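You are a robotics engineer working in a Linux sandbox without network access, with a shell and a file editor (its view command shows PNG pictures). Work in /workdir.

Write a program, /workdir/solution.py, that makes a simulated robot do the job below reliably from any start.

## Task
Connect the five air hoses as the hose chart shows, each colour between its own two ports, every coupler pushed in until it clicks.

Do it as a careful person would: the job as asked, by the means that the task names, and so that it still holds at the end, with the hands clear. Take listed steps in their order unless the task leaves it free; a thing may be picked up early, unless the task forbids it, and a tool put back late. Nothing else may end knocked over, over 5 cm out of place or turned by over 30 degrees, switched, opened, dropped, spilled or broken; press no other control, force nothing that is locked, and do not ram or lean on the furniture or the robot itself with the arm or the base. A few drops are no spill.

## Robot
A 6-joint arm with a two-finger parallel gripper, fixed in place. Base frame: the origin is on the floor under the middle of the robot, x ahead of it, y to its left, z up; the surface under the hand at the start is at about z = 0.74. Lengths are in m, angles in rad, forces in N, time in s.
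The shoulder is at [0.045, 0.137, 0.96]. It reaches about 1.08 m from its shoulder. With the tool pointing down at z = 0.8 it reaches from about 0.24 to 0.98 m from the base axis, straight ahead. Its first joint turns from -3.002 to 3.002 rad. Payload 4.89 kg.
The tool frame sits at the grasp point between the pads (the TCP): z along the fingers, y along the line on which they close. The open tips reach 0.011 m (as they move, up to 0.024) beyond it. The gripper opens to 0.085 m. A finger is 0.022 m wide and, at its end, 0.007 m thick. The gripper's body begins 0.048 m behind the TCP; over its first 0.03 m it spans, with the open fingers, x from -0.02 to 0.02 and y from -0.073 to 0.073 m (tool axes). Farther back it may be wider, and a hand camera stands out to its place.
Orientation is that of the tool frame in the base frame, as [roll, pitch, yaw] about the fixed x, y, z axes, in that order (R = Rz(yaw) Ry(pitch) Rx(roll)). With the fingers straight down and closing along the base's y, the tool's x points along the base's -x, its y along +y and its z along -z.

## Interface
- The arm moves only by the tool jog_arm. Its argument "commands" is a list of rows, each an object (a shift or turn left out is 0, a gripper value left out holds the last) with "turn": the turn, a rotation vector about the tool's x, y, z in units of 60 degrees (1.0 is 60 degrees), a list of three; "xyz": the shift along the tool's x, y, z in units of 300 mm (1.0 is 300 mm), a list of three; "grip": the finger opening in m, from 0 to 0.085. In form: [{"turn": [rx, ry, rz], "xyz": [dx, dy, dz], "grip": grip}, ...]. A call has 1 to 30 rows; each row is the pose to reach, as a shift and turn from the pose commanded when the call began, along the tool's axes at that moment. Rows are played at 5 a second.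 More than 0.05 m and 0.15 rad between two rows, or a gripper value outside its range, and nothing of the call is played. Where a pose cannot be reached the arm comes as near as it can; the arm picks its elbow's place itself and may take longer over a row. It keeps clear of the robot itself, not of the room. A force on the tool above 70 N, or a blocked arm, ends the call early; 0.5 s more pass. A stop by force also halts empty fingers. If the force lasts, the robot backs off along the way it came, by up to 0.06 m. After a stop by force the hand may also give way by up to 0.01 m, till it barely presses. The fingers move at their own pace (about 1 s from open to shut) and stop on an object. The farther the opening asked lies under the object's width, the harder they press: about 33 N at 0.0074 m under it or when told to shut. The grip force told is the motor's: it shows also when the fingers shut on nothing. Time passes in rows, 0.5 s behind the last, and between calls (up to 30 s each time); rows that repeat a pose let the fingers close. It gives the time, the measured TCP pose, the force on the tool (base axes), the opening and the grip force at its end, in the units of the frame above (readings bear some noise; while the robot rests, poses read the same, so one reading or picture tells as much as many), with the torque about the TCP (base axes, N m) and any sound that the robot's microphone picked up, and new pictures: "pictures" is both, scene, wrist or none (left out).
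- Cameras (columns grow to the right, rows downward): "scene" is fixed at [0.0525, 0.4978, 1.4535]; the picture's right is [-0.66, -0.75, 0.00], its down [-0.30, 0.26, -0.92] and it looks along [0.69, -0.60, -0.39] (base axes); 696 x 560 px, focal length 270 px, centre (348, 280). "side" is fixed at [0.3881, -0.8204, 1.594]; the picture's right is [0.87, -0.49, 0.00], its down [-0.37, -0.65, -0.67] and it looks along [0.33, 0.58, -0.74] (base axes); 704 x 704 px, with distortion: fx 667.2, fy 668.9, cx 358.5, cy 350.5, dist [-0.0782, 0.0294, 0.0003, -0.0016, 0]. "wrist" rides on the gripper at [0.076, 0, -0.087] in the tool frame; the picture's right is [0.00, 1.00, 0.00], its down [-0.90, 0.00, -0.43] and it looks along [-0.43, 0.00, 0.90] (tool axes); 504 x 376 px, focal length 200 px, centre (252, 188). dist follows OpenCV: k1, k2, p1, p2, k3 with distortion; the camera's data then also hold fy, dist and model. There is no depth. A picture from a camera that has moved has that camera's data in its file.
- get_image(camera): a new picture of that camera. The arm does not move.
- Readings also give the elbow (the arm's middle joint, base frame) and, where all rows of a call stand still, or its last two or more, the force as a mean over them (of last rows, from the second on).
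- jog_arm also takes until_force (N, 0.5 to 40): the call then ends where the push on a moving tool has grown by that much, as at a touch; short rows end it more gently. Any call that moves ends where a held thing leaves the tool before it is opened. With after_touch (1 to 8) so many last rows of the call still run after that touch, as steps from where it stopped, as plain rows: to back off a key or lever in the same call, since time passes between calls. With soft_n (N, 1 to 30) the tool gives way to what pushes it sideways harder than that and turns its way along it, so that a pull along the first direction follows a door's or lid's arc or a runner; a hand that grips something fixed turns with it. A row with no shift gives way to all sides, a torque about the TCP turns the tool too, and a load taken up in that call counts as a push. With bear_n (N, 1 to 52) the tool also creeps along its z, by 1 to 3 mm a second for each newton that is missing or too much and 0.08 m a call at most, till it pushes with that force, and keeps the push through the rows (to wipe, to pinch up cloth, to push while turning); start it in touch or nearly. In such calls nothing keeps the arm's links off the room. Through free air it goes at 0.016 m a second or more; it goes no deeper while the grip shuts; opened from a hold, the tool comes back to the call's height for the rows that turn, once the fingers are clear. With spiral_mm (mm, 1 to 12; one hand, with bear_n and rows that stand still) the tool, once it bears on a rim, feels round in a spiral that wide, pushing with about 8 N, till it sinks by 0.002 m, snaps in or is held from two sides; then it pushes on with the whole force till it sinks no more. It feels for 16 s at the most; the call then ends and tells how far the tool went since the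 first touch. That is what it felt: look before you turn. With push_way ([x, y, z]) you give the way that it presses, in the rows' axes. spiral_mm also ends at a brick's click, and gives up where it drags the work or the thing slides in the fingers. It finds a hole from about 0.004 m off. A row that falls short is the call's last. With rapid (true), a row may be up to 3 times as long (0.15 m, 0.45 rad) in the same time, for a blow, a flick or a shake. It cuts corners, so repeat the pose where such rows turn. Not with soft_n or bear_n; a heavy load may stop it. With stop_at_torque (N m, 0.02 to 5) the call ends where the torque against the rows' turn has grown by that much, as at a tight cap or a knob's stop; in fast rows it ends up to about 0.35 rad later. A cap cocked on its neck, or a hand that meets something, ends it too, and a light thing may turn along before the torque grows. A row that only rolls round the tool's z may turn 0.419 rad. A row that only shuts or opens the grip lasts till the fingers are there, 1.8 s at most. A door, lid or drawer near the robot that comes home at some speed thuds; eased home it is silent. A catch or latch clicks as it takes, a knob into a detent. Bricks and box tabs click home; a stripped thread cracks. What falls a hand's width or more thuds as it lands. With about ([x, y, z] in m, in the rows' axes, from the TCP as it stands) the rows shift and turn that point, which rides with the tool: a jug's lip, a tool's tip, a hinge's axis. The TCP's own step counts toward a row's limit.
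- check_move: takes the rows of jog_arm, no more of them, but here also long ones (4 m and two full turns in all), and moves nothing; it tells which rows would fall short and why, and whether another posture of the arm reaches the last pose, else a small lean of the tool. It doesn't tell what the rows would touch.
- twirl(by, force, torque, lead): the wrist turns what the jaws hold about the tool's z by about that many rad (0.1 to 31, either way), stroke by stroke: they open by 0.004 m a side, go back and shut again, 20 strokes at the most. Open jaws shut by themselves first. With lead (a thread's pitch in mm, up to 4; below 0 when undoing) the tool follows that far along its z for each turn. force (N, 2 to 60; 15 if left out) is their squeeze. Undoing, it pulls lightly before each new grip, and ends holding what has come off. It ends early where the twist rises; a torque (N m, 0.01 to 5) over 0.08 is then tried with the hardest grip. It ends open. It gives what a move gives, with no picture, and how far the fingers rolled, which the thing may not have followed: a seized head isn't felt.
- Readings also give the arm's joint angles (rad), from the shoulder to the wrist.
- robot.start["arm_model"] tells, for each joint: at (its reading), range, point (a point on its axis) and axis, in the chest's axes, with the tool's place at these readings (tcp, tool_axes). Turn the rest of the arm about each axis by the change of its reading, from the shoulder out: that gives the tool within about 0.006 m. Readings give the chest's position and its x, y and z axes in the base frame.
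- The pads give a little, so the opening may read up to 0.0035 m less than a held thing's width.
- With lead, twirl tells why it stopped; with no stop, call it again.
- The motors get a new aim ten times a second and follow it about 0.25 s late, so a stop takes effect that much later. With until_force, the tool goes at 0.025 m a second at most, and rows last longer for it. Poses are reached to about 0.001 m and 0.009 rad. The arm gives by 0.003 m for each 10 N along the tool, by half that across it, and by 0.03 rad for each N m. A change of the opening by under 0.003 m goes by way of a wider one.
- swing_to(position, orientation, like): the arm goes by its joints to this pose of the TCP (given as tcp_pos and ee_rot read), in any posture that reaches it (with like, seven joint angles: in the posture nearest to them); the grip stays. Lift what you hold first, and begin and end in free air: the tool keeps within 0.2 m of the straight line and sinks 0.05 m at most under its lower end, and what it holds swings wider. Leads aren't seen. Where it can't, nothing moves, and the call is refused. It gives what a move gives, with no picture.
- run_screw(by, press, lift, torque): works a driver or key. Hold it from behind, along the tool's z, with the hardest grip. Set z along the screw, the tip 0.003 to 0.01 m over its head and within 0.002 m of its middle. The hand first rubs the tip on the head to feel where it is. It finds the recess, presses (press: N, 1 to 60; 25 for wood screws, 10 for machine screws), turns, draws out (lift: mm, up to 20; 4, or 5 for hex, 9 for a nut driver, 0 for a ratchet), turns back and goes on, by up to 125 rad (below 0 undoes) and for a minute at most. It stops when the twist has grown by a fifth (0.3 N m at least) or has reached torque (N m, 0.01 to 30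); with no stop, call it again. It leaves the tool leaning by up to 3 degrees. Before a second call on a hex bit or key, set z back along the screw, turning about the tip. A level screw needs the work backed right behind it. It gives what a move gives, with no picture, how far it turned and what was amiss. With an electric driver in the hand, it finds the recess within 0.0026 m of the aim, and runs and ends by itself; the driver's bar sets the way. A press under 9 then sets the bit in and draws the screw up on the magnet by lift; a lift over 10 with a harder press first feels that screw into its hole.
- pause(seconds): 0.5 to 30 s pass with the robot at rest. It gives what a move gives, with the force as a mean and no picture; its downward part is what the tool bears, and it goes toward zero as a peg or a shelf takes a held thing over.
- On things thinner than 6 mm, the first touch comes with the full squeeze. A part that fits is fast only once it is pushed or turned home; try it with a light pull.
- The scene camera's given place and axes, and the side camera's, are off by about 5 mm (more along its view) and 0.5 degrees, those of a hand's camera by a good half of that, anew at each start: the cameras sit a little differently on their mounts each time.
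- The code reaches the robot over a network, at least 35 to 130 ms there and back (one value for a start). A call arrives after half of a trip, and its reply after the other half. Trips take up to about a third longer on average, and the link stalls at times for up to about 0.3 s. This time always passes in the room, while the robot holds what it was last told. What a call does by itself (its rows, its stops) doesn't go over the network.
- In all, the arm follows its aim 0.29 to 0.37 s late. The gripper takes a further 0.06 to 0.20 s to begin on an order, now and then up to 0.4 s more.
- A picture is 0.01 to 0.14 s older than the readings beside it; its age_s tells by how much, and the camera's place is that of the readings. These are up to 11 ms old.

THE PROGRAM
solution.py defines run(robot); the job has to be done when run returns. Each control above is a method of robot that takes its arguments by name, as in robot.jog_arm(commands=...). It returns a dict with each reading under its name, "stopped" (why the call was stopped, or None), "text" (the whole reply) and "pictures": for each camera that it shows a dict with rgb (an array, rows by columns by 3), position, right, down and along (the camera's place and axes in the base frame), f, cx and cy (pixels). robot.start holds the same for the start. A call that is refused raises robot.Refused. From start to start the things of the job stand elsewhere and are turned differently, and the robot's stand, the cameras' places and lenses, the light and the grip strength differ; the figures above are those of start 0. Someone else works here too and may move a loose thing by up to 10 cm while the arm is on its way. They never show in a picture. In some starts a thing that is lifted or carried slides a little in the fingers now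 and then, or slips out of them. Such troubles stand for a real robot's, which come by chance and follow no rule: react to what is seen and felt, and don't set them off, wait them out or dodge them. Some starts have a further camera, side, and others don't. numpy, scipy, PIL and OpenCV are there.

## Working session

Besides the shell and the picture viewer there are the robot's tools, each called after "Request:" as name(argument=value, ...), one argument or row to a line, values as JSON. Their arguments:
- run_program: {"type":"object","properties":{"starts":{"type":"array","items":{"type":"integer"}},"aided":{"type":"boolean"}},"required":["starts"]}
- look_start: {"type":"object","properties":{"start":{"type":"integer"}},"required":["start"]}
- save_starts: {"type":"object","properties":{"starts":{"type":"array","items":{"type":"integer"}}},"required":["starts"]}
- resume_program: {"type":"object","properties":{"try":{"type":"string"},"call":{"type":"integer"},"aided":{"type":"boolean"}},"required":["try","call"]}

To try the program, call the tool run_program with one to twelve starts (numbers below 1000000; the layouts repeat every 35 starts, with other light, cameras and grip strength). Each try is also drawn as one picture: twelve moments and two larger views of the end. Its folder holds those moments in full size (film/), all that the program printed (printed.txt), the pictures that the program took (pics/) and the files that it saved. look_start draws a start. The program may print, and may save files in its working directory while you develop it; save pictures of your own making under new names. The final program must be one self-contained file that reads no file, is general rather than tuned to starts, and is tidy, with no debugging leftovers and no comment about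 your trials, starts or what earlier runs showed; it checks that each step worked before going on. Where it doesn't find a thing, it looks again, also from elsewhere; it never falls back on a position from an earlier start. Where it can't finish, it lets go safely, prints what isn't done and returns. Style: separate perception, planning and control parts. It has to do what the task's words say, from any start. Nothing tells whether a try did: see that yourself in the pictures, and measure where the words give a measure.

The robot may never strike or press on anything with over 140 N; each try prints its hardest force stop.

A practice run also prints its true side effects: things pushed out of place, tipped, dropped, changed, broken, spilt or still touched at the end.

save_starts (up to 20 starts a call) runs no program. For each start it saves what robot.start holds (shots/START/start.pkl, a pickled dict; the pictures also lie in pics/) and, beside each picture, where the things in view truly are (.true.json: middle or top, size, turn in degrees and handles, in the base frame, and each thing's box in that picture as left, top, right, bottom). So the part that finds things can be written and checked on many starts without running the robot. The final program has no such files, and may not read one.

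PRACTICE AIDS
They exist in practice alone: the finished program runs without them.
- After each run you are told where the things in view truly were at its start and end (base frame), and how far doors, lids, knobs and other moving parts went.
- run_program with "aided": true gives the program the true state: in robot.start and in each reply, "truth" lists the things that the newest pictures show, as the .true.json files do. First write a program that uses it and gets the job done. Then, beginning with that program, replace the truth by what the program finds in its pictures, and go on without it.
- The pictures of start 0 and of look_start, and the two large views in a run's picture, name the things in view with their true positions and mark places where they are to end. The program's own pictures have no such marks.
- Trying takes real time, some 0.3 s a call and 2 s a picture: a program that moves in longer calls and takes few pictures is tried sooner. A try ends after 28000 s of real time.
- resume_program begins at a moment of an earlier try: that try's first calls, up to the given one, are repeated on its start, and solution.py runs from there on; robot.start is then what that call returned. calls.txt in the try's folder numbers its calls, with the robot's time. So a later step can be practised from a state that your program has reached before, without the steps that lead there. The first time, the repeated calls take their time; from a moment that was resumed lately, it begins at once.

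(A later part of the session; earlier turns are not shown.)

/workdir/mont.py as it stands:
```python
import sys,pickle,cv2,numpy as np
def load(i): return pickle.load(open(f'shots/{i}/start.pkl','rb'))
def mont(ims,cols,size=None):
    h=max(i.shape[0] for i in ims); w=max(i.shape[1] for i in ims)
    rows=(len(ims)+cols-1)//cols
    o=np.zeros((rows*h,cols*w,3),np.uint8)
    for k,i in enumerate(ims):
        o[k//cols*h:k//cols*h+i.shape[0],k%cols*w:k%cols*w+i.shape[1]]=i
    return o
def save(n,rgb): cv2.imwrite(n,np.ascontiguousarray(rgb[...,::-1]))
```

View /workdir/v/side1.png

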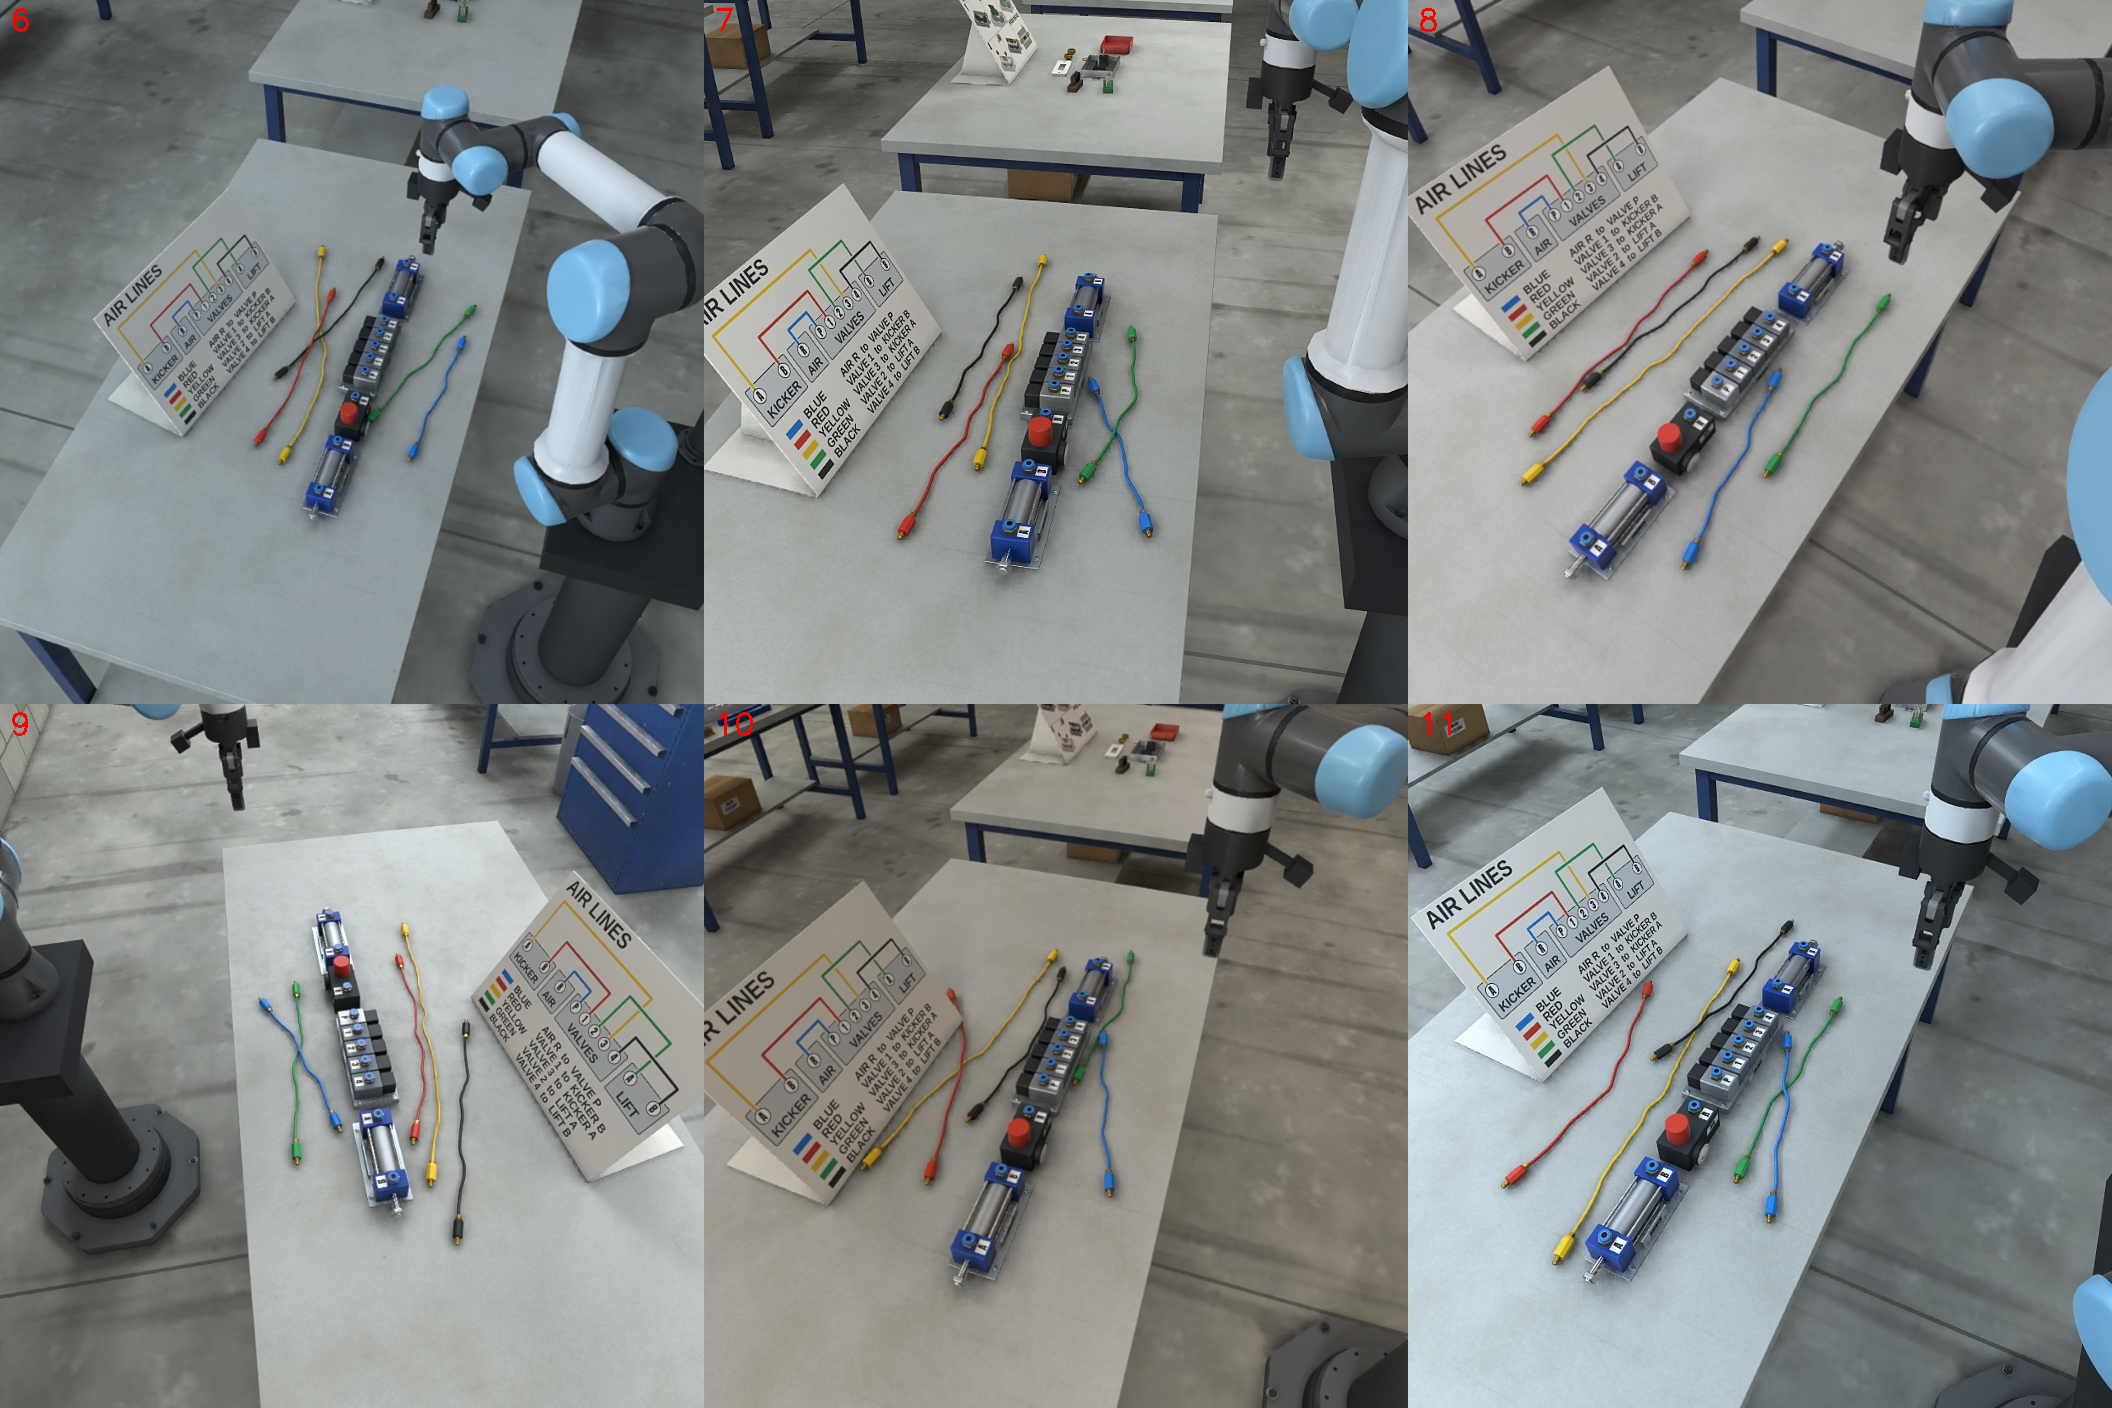

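View /workdir/v/side2.png

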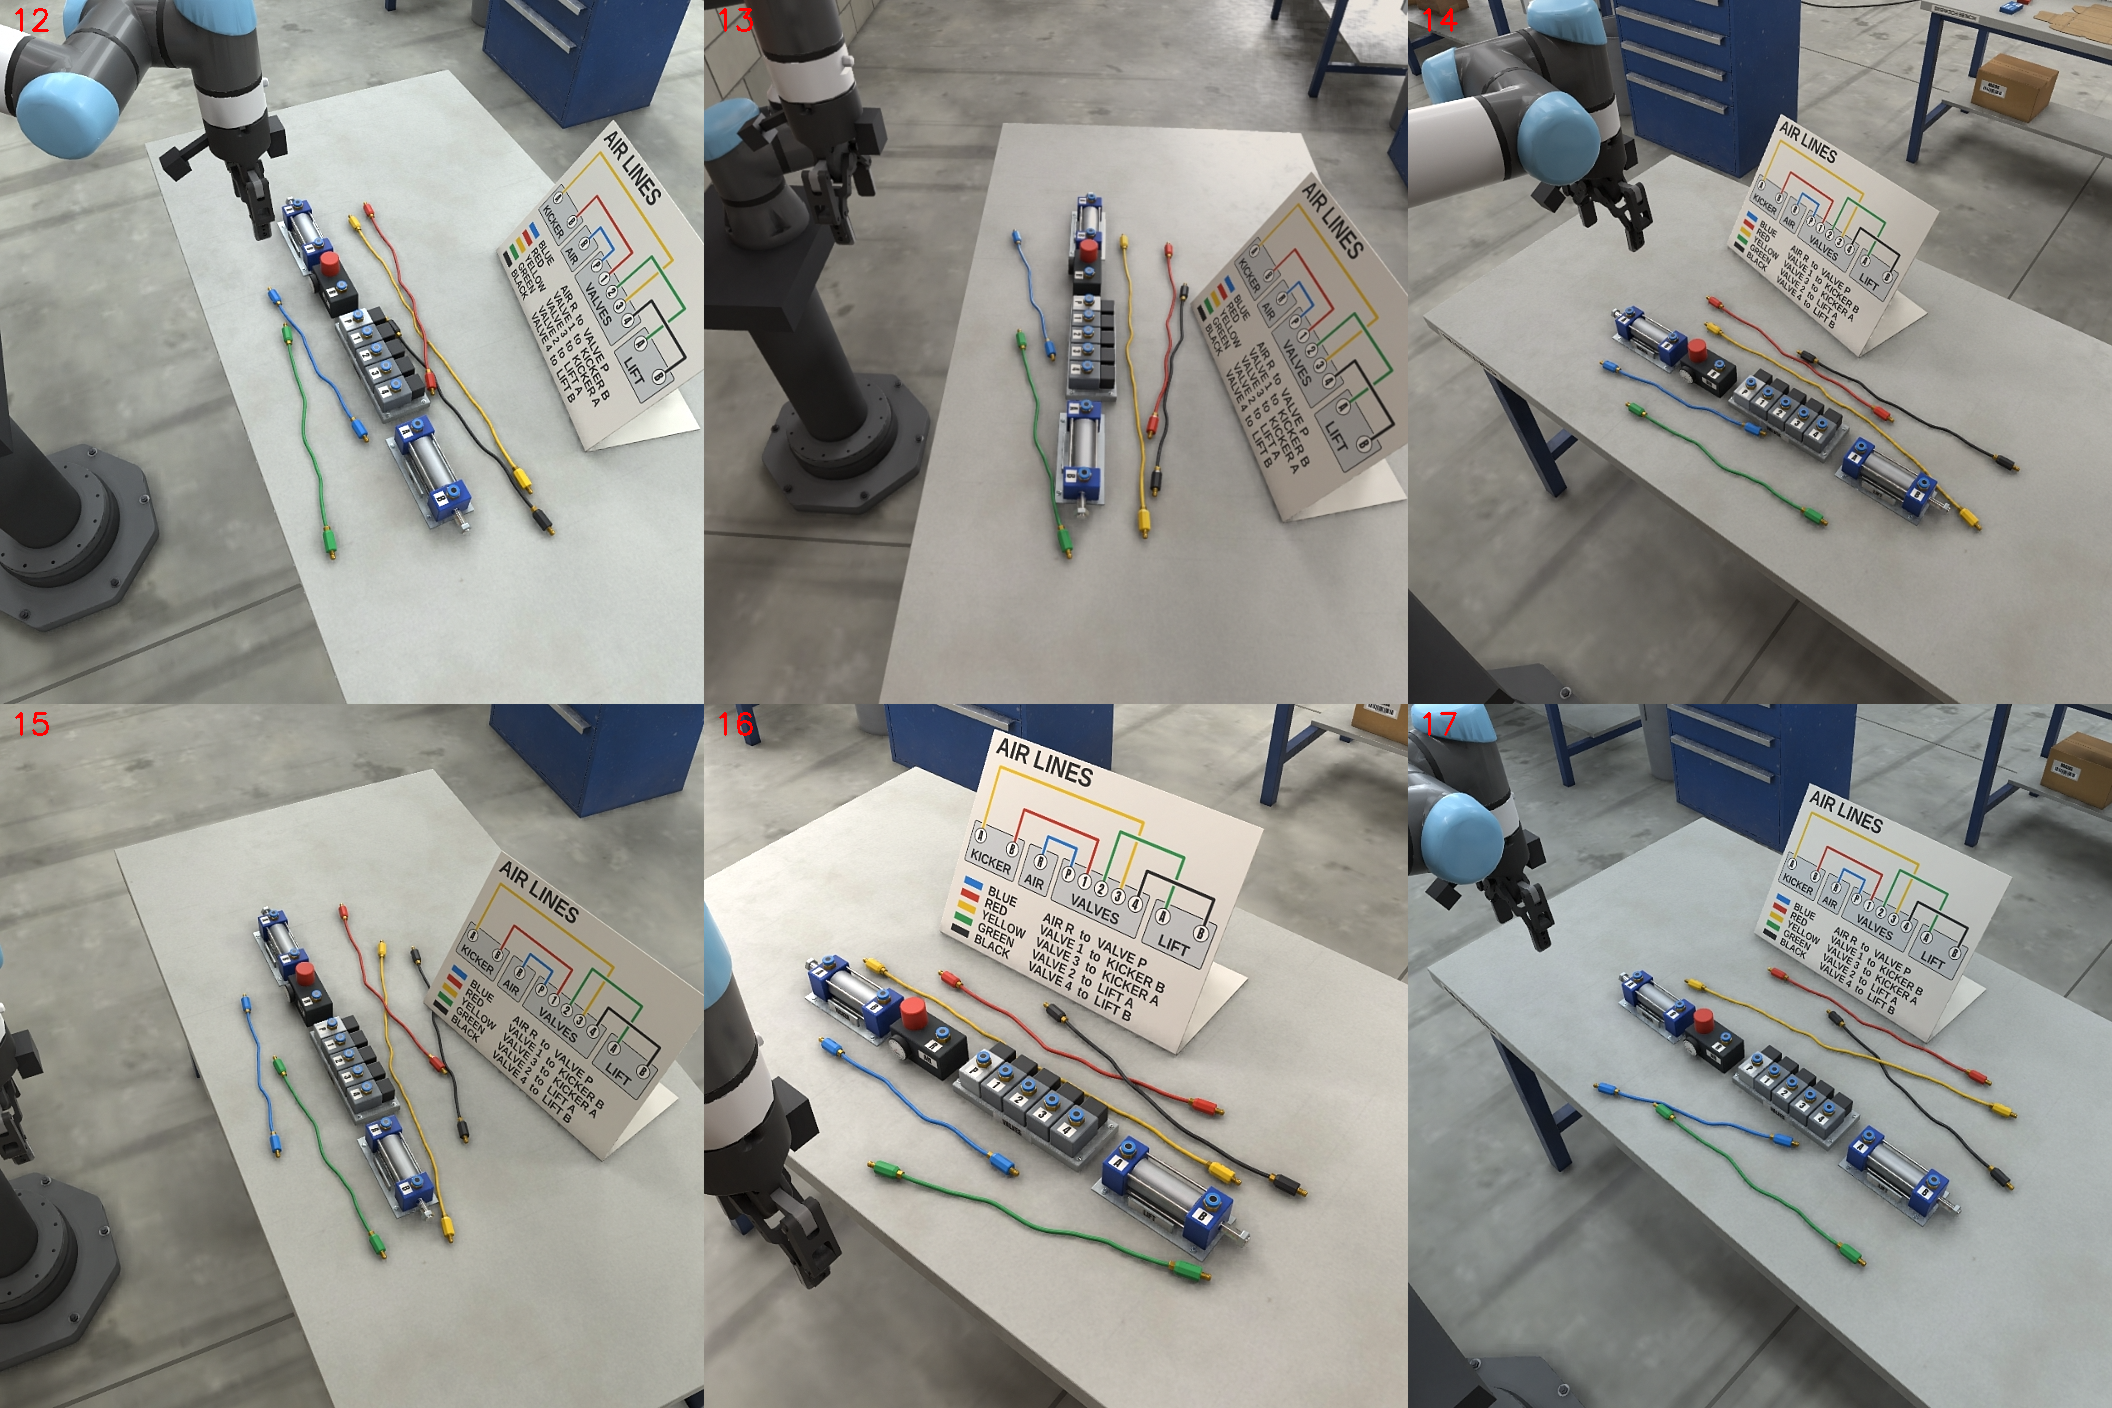

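```bash
cd /workdir; python3 -c "
from mont import *
import json
ims=[]
for i in range(18,35):
    d=load(i); im=d['pictures']['side']['rgb'].copy()[60:620]; cv2.putText(im,str(i),(10,30),0,1,(255,0,0),2); ims.append(cv2.resize(im,None,fx=.7,fy=.7,interpolation=cv2.INTER_AREA))
save(f'v/side3.png',mont(ims,4))
for i in range(35):
    T={}
    for c in ('side','scene','wrist'):
        for t in json.load(open(f'shots/{i}/pics/000_{c}.true.json'))['things']:
            T[(t['name'],tuple(t['centre']))]=t
    s=''
    for col in ('blue','red','yellow','green','black'):
        cs=[t for (n,_),t in T.items() if n==col+' coupler']
        cs.sort(key=lambda t:-t['centre'][1])
        s+=col[:3]+' '+' '.join('%.2f,%.2f,%d'%(t['centre'][0],t['centre'][1],t['centre'][2]*1000-740) for t in cs)+'|'
    print(i,s, set(n for n,_ in T if 'hose' not in n and 'coupler' not in n))
"
```

```text
0 blu 0.65,0.03,7 0.68,-0.28,7|red 0.92,0.03,7 0.84,-0.39,7|yel 0.83,0.07,7 0.82,-0.51,7|gre 0.55,-0.08,7 0.63,-0.44,7|bla 0.90,-0.22,7 0.87,-0.62,7| set()
1 blu 0.56,0.13,7 0.60,-0.17,7|red 0.86,0.09,7 0.86,-0.33,8|yel 0.75,0.07,7 0.81,-0.51,7|gre 0.51,-0.06,7 0.57,-0.42,7|bla 0.87,-0.09,7 0.85,-0.49,7| set()
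2 blu 0.54,0.05,7 0.62,-0.24,7|red 0.79,0.05,7 0.80,-0.36,7|yel 0.84,0.08,7 0.72,-0.49,7|gre 0.55,-0.03,7 0.55,-0.40,7|bla 0.84,-0.11,7 0.83,-0.51,7| set()
3 blu 0.53,0.04,7 0.57,-0.26,7|red 0.79,0.03,7 0.82,-0.38,8|yel 0.68,0.08,7 0.81,-0.49,7|gre 0.45,-0.19,7 0.52,-0.55,7|bla 0.79,-0.21,7 0.70,-0.60,7| set()
4 blu 0.66,-0.08,7 0.56,-0.37,8|red 0.81,0.03,7 0.76,-0.38,9|yel 0.86,0.12,7 0.79,-0.46,7|gre 0.57,-0.06,7 0.57,-0.43,7|bla 0.79,-0.04,7 0.85,-0.43,7| set()
5 blu 0.60,-0.03,7 0.65,-0.33,7|red 0.85,0.12,7 0.79,-0.29,8|yel 0.81,0.14,7 0.80,-0.45,7|gre 0.55,-0.18,7 0.65,-0.53,7|bla 0.89,0.01,7 0.99,-0.37,8| set()
6 blu 0.44,-0.03,7 0.41,-0.34,7|red 0.73,0.02,7 0.72,-0.39,7|yel 0.68,0.05,7 0.79,-0.52,7|gre 0.54,-0.09,7 0.41,-0.44,7|bla 0.75,-0.14,7 0.65,-0.52,7| set()
7 blu 0.41,0.05,7 0.53,-0.24,7|red 0.72,0.11,7 0.68,-0.31,7|yel 0.66,-0.03,7 0.69,-0.62,7|gre 0.51,-0.03,8 0.48,-0.39,7|bla 0.74,-0.13,7 0.72,-0.53,7| set()
8 blu 0.56,0.06,7 0.62,-0.25,7|red 0.88,0.03,7 0.88,-0.39,7|yel 0.83,0.09,7 0.77,-0.49,7|gre 0.55,-0.11,7 0.55,-0.48,7|bla 0.86,-0.08,7 0.82,-0.47,7| set()
9 blu 0.52,-0.07,7 0.61,-0.36,7|red 0.80,-0.00,7 0.73,-0.41,7|yel 0.84,0.09,7 0.74,-0.48,7|gre 0.58,-0.04,7 0.54,-0.41,7|bla 0.89,-0.20,7 0.76,-0.58,7| set()
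10 blu 0.63,0.01,7 0.72,-0.28,7|red 0.89,0.07,7 1.04,-0.31,8|yel 0.99,0.08,7 0.89,-0.50,7|gre 0.74,-0.18,7 0.73,-0.54,7|bla 0.87,-0.05,7 0.85,-0.45,7| set()
11 blu 0.57,0.03,7 0.68,-0.26,8|red 0.91,0.14,7 0.95,-0.27,7|yel 0.79,0.20,7 0.84,-0.39,7|gre 0.63,-0.01,7 0.63,-0.37,7|bla 0.85,-0.15,8 0.80,-0.54,7| set()
12 blu 0.62,-0.09,7 0.66,-0.39,7|red 0.86,0.05,7 0.79,-0.36,8|yel 0.82,0.03,7 0.84,-0.56,7|gre 0.62,-0.17,7 0.55,-0.53,7|bla 0.78,-0.23,7 0.83,-0.62,7| set()
13 blu 0.53,0.05,7 0.62,-0.25,7|red 0.83,0.02,7 0.78,-0.39,7|yel 0.74,0.04,7 0.76,-0.54,7|gre 0.56,-0.22,7 0.66,-0.58,8|bla 0.85,-0.09,7 0.78,-0.48,7| set()
14 blu 0.63,0.09,7 0.68,-0.21,7|red 0.88,0.04,7 0.83,-0.37,7|yel 0.82,-0.00,7 0.74,-0.58,7|gre 0.59,-0.02,7 0.61,-0.39,7|bla 0.87,-0.19,7 0.87,-0.58,7| set()
15 blu 0.62,-0.08,7 0.57,-0.38,7|red 0.87,0.07,7 0.87,-0.34,7|yel 0.90,-0.05,7 0.75,-0.61,7|gre 0.62,-0.23,7 0.64,-0.60,7|bla 0.94,-0.09,7 0.85,-0.47,7| set()
16 blu 0.65,-0.07,7 0.65,-0.37,7|red 0.84,-0.09,7 0.87,-0.51,7|yel 0.79,0.01,7 0.80,-0.58,7|gre 0.56,-0.27,7 0.67,-0.61,7|bla 0.88,-0.25,8 0.83,-0.64,8| set()
17 blu 0.55,0.05,7 0.67,-0.23,7|red 0.93,0.03,7 0.97,-0.39,7|yel 0.81,0.12,7 0.94,-0.45,7|gre 0.58,-0.05,7 0.59,-0.42,7|bla 0.92,-0.13,7 0.82,-0.51,7| set()
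18 blu 0.49,0.04,7 0.54,-0.26,7|red 0.87,0.11,7 0.76,-0.29,7|yel 0.75,0.22,7 0.75,-0.37,7|gre 0.57,-0.00,7 0.55,-0.37,7|bla 0.80,-0.03,8 0.79,-0.42,7| set()
19 blu 0.44,-0.03,7 0.53,-0.32,7|red 0.72,0.12,7 0.67,-0.29,7|yel 0.69,0.12,7 0.70,-0.47,7|gre 0.45,-0.18,7 0.50,-0.55,7|bla 0.73,-0.06,7 0.78,-0.45,7| set()
20 blu 0.49,0.04,7 0.53,-0.26,7|red 0.75,0.01,7 0.78,-0.41,7|yel 0.74,0.08,7 0.68,-0.51,7|gre 0.45,-0.19,7 0.50,-0.56,7|bla 0.74,-0.09,7 0.72,-0.48,7| set()
21 blu 0.54,0.04,7 0.60,-0.27,7|red 0.82,0.01,7 0.78,-0.41,8|yel 0.76,0.04,7 0.88,-0.52,7|gre 0.52,-0.20,7 0.60,-0.56,7|bla 0.82,-0.21,7 0.77,-0.60,7| set()
22 blu 0.51,0.04,7 0.48,-0.26,7|red 0.87,0.09,7 0.91,-0.32,7|yel 0.77,0.17,7 0.80,-0.42,7|gre 0.55,-0.06,7 0.53,-0.43,7|bla 0.84,-0.00,8 0.87,-0.40,7| set()
23 blu 0.50,0.05,7 0.52,-0.26,7|red 0.77,0.03,7 0.81,-0.35,7|yel 0.66,0.03,7 0.70,-0.56,7|gre 0.44,-0.08,7 0.51,-0.44,7|bla 0.78,-0.11,7 0.74,-0.51,7| set()
24 blu 0.47,0.02,7 0.58,-0.26,7|red 0.82,0.09,7 0.74,-0.32,7|yel 0.69,0.11,7 0.70,-0.48,7|gre 0.54,-0.06,8 0.50,-0.43,7|bla 0.73,-0.06,8 0.76,-0.45,7| set()
25 blu 0.64,0.15,7 0.59,-0.16,7|red 0.85,0.23,7 0.85,-0.18,7|yel 0.81,0.13,7 0.86,-0.46,7|gre 0.59,0.05,8 0.64,-0.31,7|bla 0.91,0.04,7 0.88,-0.35,7| set()
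26 blu 0.48,-0.03,7 0.55,-0.33,8|red 0.84,0.12,8 0.74,-0.29,8|yel 0.79,0.02,8 0.67,-0.55,7|gre 0.57,-0.11,7 0.49,-0.47,7|bla 0.85,-0.06,7 0.80,-0.46,7| set()
27 blu 0.65,-0.10,7 0.66,-0.40,7|red 0.89,0.01,7 0.85,-0.41,12|yel 0.85,0.07,7 0.80,-0.52,7|gre 0.54,-0.17,7 0.59,-0.53,7|bla 0.76,-0.12,7 0.89,-0.50,7| set()
28 blu 0.51,0.07,7 0.53,-0.24,7|red 0.83,0.05,7 0.75,-0.35,8|yel 0.77,0.06,7 0.85,-0.52,7|gre 0.57,0.00,7 0.53,-0.36,7|bla 0.86,-0.06,8 0.79,-0.45,7| set()
29 blu 0.55,-0.09,7 0.51,-0.40,7|red 0.80,-0.06,7 0.74,-0.47,7|yel 0.75,-0.05,7 0.80,-0.63,7|gre 0.56,-0.20,7 0.53,-0.57,7|bla 0.72,-0.15,8 0.83,-0.53,7| set()
30 blu 0.54,0.03,7 0.59,-0.27,7|red 0.81,0.08,7 0.83,-0.34,7|yel 0.76,0.02,7 0.83,-0.55,7|gre 0.62,-0.04,7 0.61,-0.41,7|bla 0.69,-0.16,63 0.79,-0.53,7| set()
31 blu 0.65,0.00,7 0.66,-0.31,7|red 0.90,0.07,7 0.85,-0.35,7|yel 0.84,0.10,7 0.81,-0.49,7|gre 0.54,-0.17,7 0.64,-0.53,7|bla 0.92,-0.04,7 0.91,-0.43,7| set()
32 blu 0.56,0.01,7 0.57,-0.29,7|red 0.89,0.16,7 0.83,-0.25,13|yel 0.80,0.14,7 0.85,-0.44,7|gre 0.62,-0.06,7 0.55,-0.42,7|bla 0.78,0.03,7 0.82,-0.36,7| set()
33 blu 0.62,0.04,7 0.65,-0.27,8|red 0.95,0.11,7 0.91,-0.31,7|yel 0.86,-0.01,7 0.93,-0.59,7|gre 0.67,-0.01,7 0.60,-0.38,7|bla 0.87,-0.18,7 0.84,-0.58,7| set()
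34 blu 0.56,0.06,7 0.67,-0.23,7|red 0.89,0.15,7 0.85,-0.26,7|yel 0.82,0.10,7 0.81,-0.48,7|gre 0.56,-0.14,7 0.69,-0.48,7|bla 0.93,-0.01,7 0.91,-0.41,7| set()
```

View /workdir/v/side3.png

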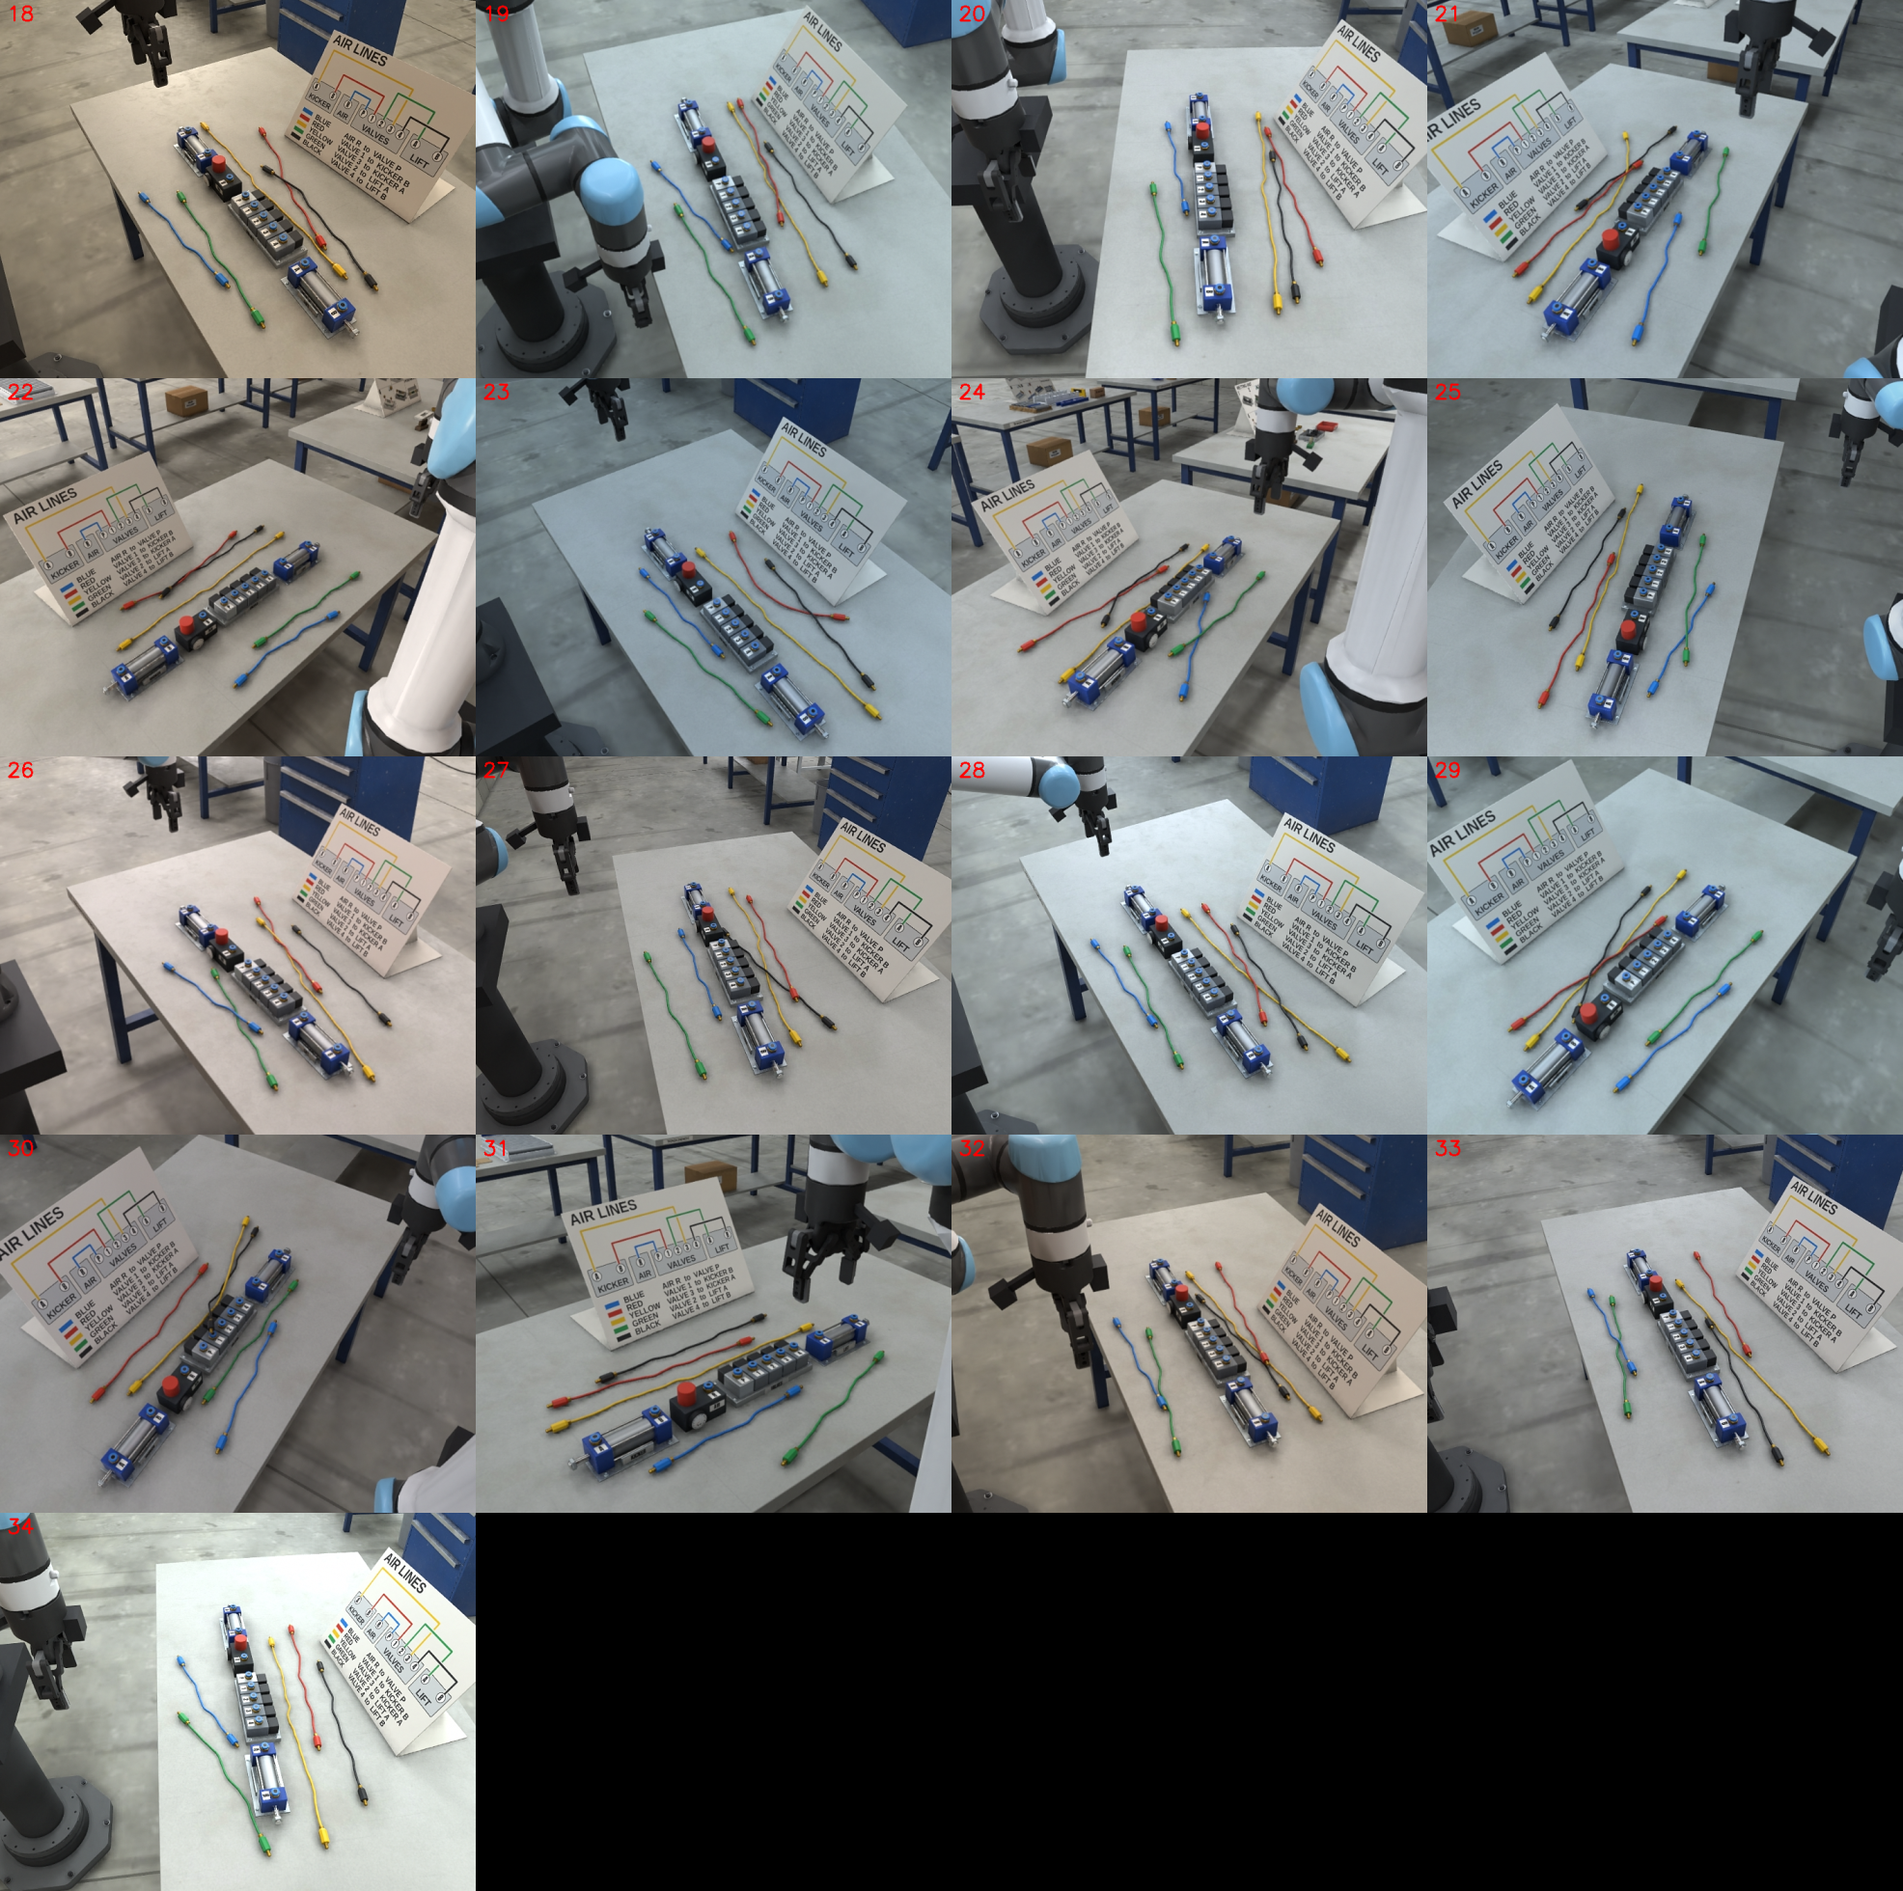

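```bash
cd /workdir; cat > solution.py <<'E'
import numpy as np, pickle, time
from scipy.spatial.transform import Rotation as Rot
def R_of(r): return Rot.from_euler('xyz',r['ee_rot']).as_matrix()
def down(yaw):
    return Rot.from_euler('z',yaw).as_matrix()@np.diag([-1.,1,-1])
def run(robot):
    log=[]
    def go(p,R):
        t=time.time()
        r=robot.swing_to(position=list(map(float,p)),orientation=list(map(float,Rot.from_matrix(R).as_euler('xyz'))))
        print(r['text'], time.time()-t)
        t=time.time()
        r=robot.get_image(camera='wrist')
        print(r['text'], time.time()-t)
        log.append(r)
    print(robot.start.get('truth'))
    for y in (0.0,-0.12,-0.25,-0.38,-0.48):
        go([0.73,y,0.88],down(0))
    go([0.65,-0.25,1.0],down(0))
    go([0.65,0.03,0.80],down(0))
    go([0.55,-0.082,0.79],down(np.pi/2))
    pickle.dump(log,open('log.pkl','wb'))
E
```

```text
(no output)
```

Request:
run_program(
  starts=[0],
  aided=true,
)

```text
start 0: the program ran to its end; ended at 15 s after 16 calls; force stops 0; side effects: none; picture: runs/003_start0/film.png
truly, at the start (base frame, m): blue hose middle [0.662, -0.122, 0.744]; blue coupler middle [0.646, 0.031, 0.747], turned -174.0 degrees; blue coupler middle [0.677, -0.275, 0.747], turned -174.0 degrees; red hose middle [0.88, -0.179, 0.743]; red coupler middle [0.919, 0.026, 0.747], turned 165.0 degrees; red coupler middle [0.845, -0.385, 0.747], turned 169.0 degrees; yellow hose middle [0.828, -0.218, 0.743]; yellow coupler middle [0.833, 0.075, 0.747], turned 177.0 degrees; yellow coupler middle [0.82, -0.512, 0.747], turned 177.0 degrees; green hose middle [0.592, -0.261, 0.744]; green coupler middle [0.553, -0.082, 0.747], turned -168.0 degrees; green coupler middle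 [0.628, -0.441, 0.747], turned -168.0 degrees; black hose middle [0.886, -0.42, 0.743]; black coupler middle [0.899, -0.222, 0.747], turned 174.0 degrees; black coupler middle [0.872, -0.618, 0.747], turned 175.0 degrees
truly, at the end (base frame, m): blue hose middle [0.662, -0.122, 0.744]; blue coupler middle [0.646, 0.031, 0.747], turned -174.0 degrees; blue coupler middle [0.677, -0.275, 0.747], turned -174.0 degrees; red hose middle [0.88, -0.179, 0.743]; red coupler middle [0.919, 0.026, 0.747], turned 165.0 degrees; red coupler middle [0.845, -0.385, 0.747], turned 169.0 degrees; yellow hose middle [0.828, -0.218, 0.743]; yellow coupler middle [0.833, 0.075, 0.747], turned 177.0 degrees; yellow coupler middle [0.82, -0.512, 0.747], turned 177.0 degrees; green hose middle [0.592, -0.261, 0.744]; green coupler middle [0.553, -0.082, 0.747], turned -168.0 degrees; green coupler middle [0.628, -0.441, 0.747], turned -168.0 degrees; black hose middle [0.886, -0.42, 0.743]; black coupler middle [0.899, -0.222, 0.747], turned 174.0 degrees; black coupler middle [0.872, -0.618, 0.747], turned 175.0 degrees
3633
taken 1.1604549884796143
t: 4.9
tcp_pos: [0.7303, -0.2497, 0.8797]
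ee_rot: [3.138, 0.0, 3.141]
wrist_force: [0.3, -0.2, -0.5]
wrist_torque: [0.0, -0.01, 0.02]
opening: 0.0852
grasp_force: 0.1
joint angles: [-0.546, 0.641, 0.0, 1.403, 2.042, 1.567, -0.546]
elbow: [0.2823, -0.1287, 1.3018]
chest position: [0.0, 0.0, 0.9601]
chest axes: [[1.0, -0.0002, 0.0], [0.0002, 1.0, 0.0], [0.0, 0.0, 1.0]] 0.7740013599395752
taken 1.1617729663848877
t: 6.2
tcp_pos: [0.7305, -0.3799, 0.8799]
ee_rot: [3.138, 0.0, 3.14]
wrist_force: [-0.2, -0.1, -1.0]
wrist_torque: [-0.01, -0.01, -0.02]
opening: 0.0852
grasp_force: 0.0
joint angles: [-0.691, 0.766, 0.0, 1.182, 1.944, 1.569, -0.689]
elbow: [0.2932, -0.1829, 1.2647]
chest position: [0.0, -0.0001, 0.9601]
chest axes: [[1.0, -0.0002, 0.0], [0.0002, 1.0, 0.0], [0.0, 0.0, 1.0]] 0.8029608726501465
taken 1.4217612743377686
t: 7.6
tcp_pos: [0.7311, -0.4793, 0.88]
ee_rot: [3.14, 0.0, 3.141]
wrist_force: [-0.1, 0.1, 0.1]
wrist_torque: [0.04, 0.04, 0.01]
opening: 0.0852
grasp_force: 0.0
joint angles: [-0.784, 0.908, 0.0, 0.92, 1.826, 1.569, -0.784]
elbow: [0.3013, -0.2317, 1.2196]
chest position: [0.0, 0.0, 0.9601]
chest axes: [[1.0, -0.0001, 0.0], [0.0001, 1.0, 0.0], [0.0, 0.0, 1.0]] 0.9257819652557373
taken 1.1657614707946777
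t: 10.2
tcp_pos: [0.6497, -0.2498, 1.0001]
ee_rot: [-3.141, 0.0, 3.142]
wrist_force: [0.4, 0.0, 0.4]
wrist_torque: [0.02, 0.02, 0.02]
opening: 0.0852
grasp_force: 0.0
joint angles: [-0.611, 0.365, 0.0, 1.503, 1.868, 1.571, -0.611]
elbow: [0.1881, -0.0826, 1.3539]
chest position: [0.0, 0.0, 0.9601]
chest axes: [[1.0, 0.0, 0.0], [0.0, 1.0, 0.0], [0.0, 0.0, 1.0]] 1.6648578643798828
taken 1.1681222915649414
t: 12.1
tcp_pos: [0.6502, 0.0299, 0.8005]
ee_rot: [-3.14, 0.0, 3.142]
wrist_force: [-0.6, 0.7, 0.3]
wrist_torque: [0.01, 0.0, 0.01]
opening: 0.0852
grasp_force: 0.1
joint angles: [-0.178, 0.515, 0.0, 1.88, 2.395, 1.573, -0.178]
elbow: [0.2669, -0.0294, 1.3314]
chest position: [0.0, 0.0, 0.9601]
chest axes: [[1.0, 0.0002, 0.0], [-0.0002, 1.0, 0.0], [0.0, 0.0, 1.0]] 1.1768255233764648
taken 1.409764051437378
t: 15.2
tcp_pos: [0.5499, -0.0826, 0.7901]
ee_rot: [3.138, 0.0, -1.573]
wrist_force: [-0.2, -0.3, 0.0]
wrist_torque: [-0.01, 0.0, -0.01]
opening: 0.0852
grasp_force: 0.2
joint angles: [-0.438, 0.377, 0.0, 2.161, 2.536, 1.573, -2.009]
elbow: [0.2063, -0.0603, 1.3549]
chest position: [0.0, 0.0, 0.9601]
chest axes: [[1.0, 0.0, 0.0], [0.0, 1.0, 0.0], [0.0, 0.0, 1.0]] 2.077064037322998
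taken 1.2088425159454346
```

```bash
cd /workdir; ls runs/003_start0 runs/003_start0/pics; cat runs/003_start0/calls.txt | head; head -c 300 runs/003_start0/printed.txt;  python3 -c "
from mont import *
L=pickle.load(open('runs/003_start0/log.pkl','rb'))
print(L[0].keys())
save('v/a.png',mont([cv2.resize(r['pictures']['wrist']['rgb'],None,fx=1.3,fy=1.3,interpolation=cv2.INTER_CUBIC) for r in L],3))
"
```

```text
runs/003_start0:
calls.txt
film
film.png
log.pkl
pics
printed.txt
solution.py

runs/003_start0/pics:
000_scene.json
000_scene.png
000_side.json
000_side.png
000_wrist.json
000_wrist.png
002_wrist.json
002_wrist.png
004_wrist.json
004_wrist.png
006_wrist.json
006_wrist.png
009_wrist.json
009_wrist.png
011_wrist.json
011_wrist.png
013_wrist.json
013_wrist.png
016_wrist.json
016_wrist.png
018_wrist.json
018_wrist.png
1 1.4 s swing_to
2 1.5 s get_image
3 3.6 s swing_to
4 3.7 s get_image
5 4.9 s swing_to
6 5.0 s get_image
7 6.2 s swing_to
8 6.3 s get_image
9 7.6 s swing_to
10 7.7 s get_image
[{'name': 'blue hose', 'centre': [0.662, -0.122, 0.744], 'corners': [[0.674, -0.252, 0.747], [0.649, 0.007, 0.747], [0.649, 0.007, 0.747], [0.674, -0.252, 0.747]], 'top_z': 0.747}, {'name': 'blue coupler', 'centre': [0.646, 0.031, 0.747], 'size': [0.015, 0.015, 0.039], 'yaw': -174.0, 'tilt': 90, 'fodict_keys(['stopped', 'text', 'taken', 'truth', 'pictures'])
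```

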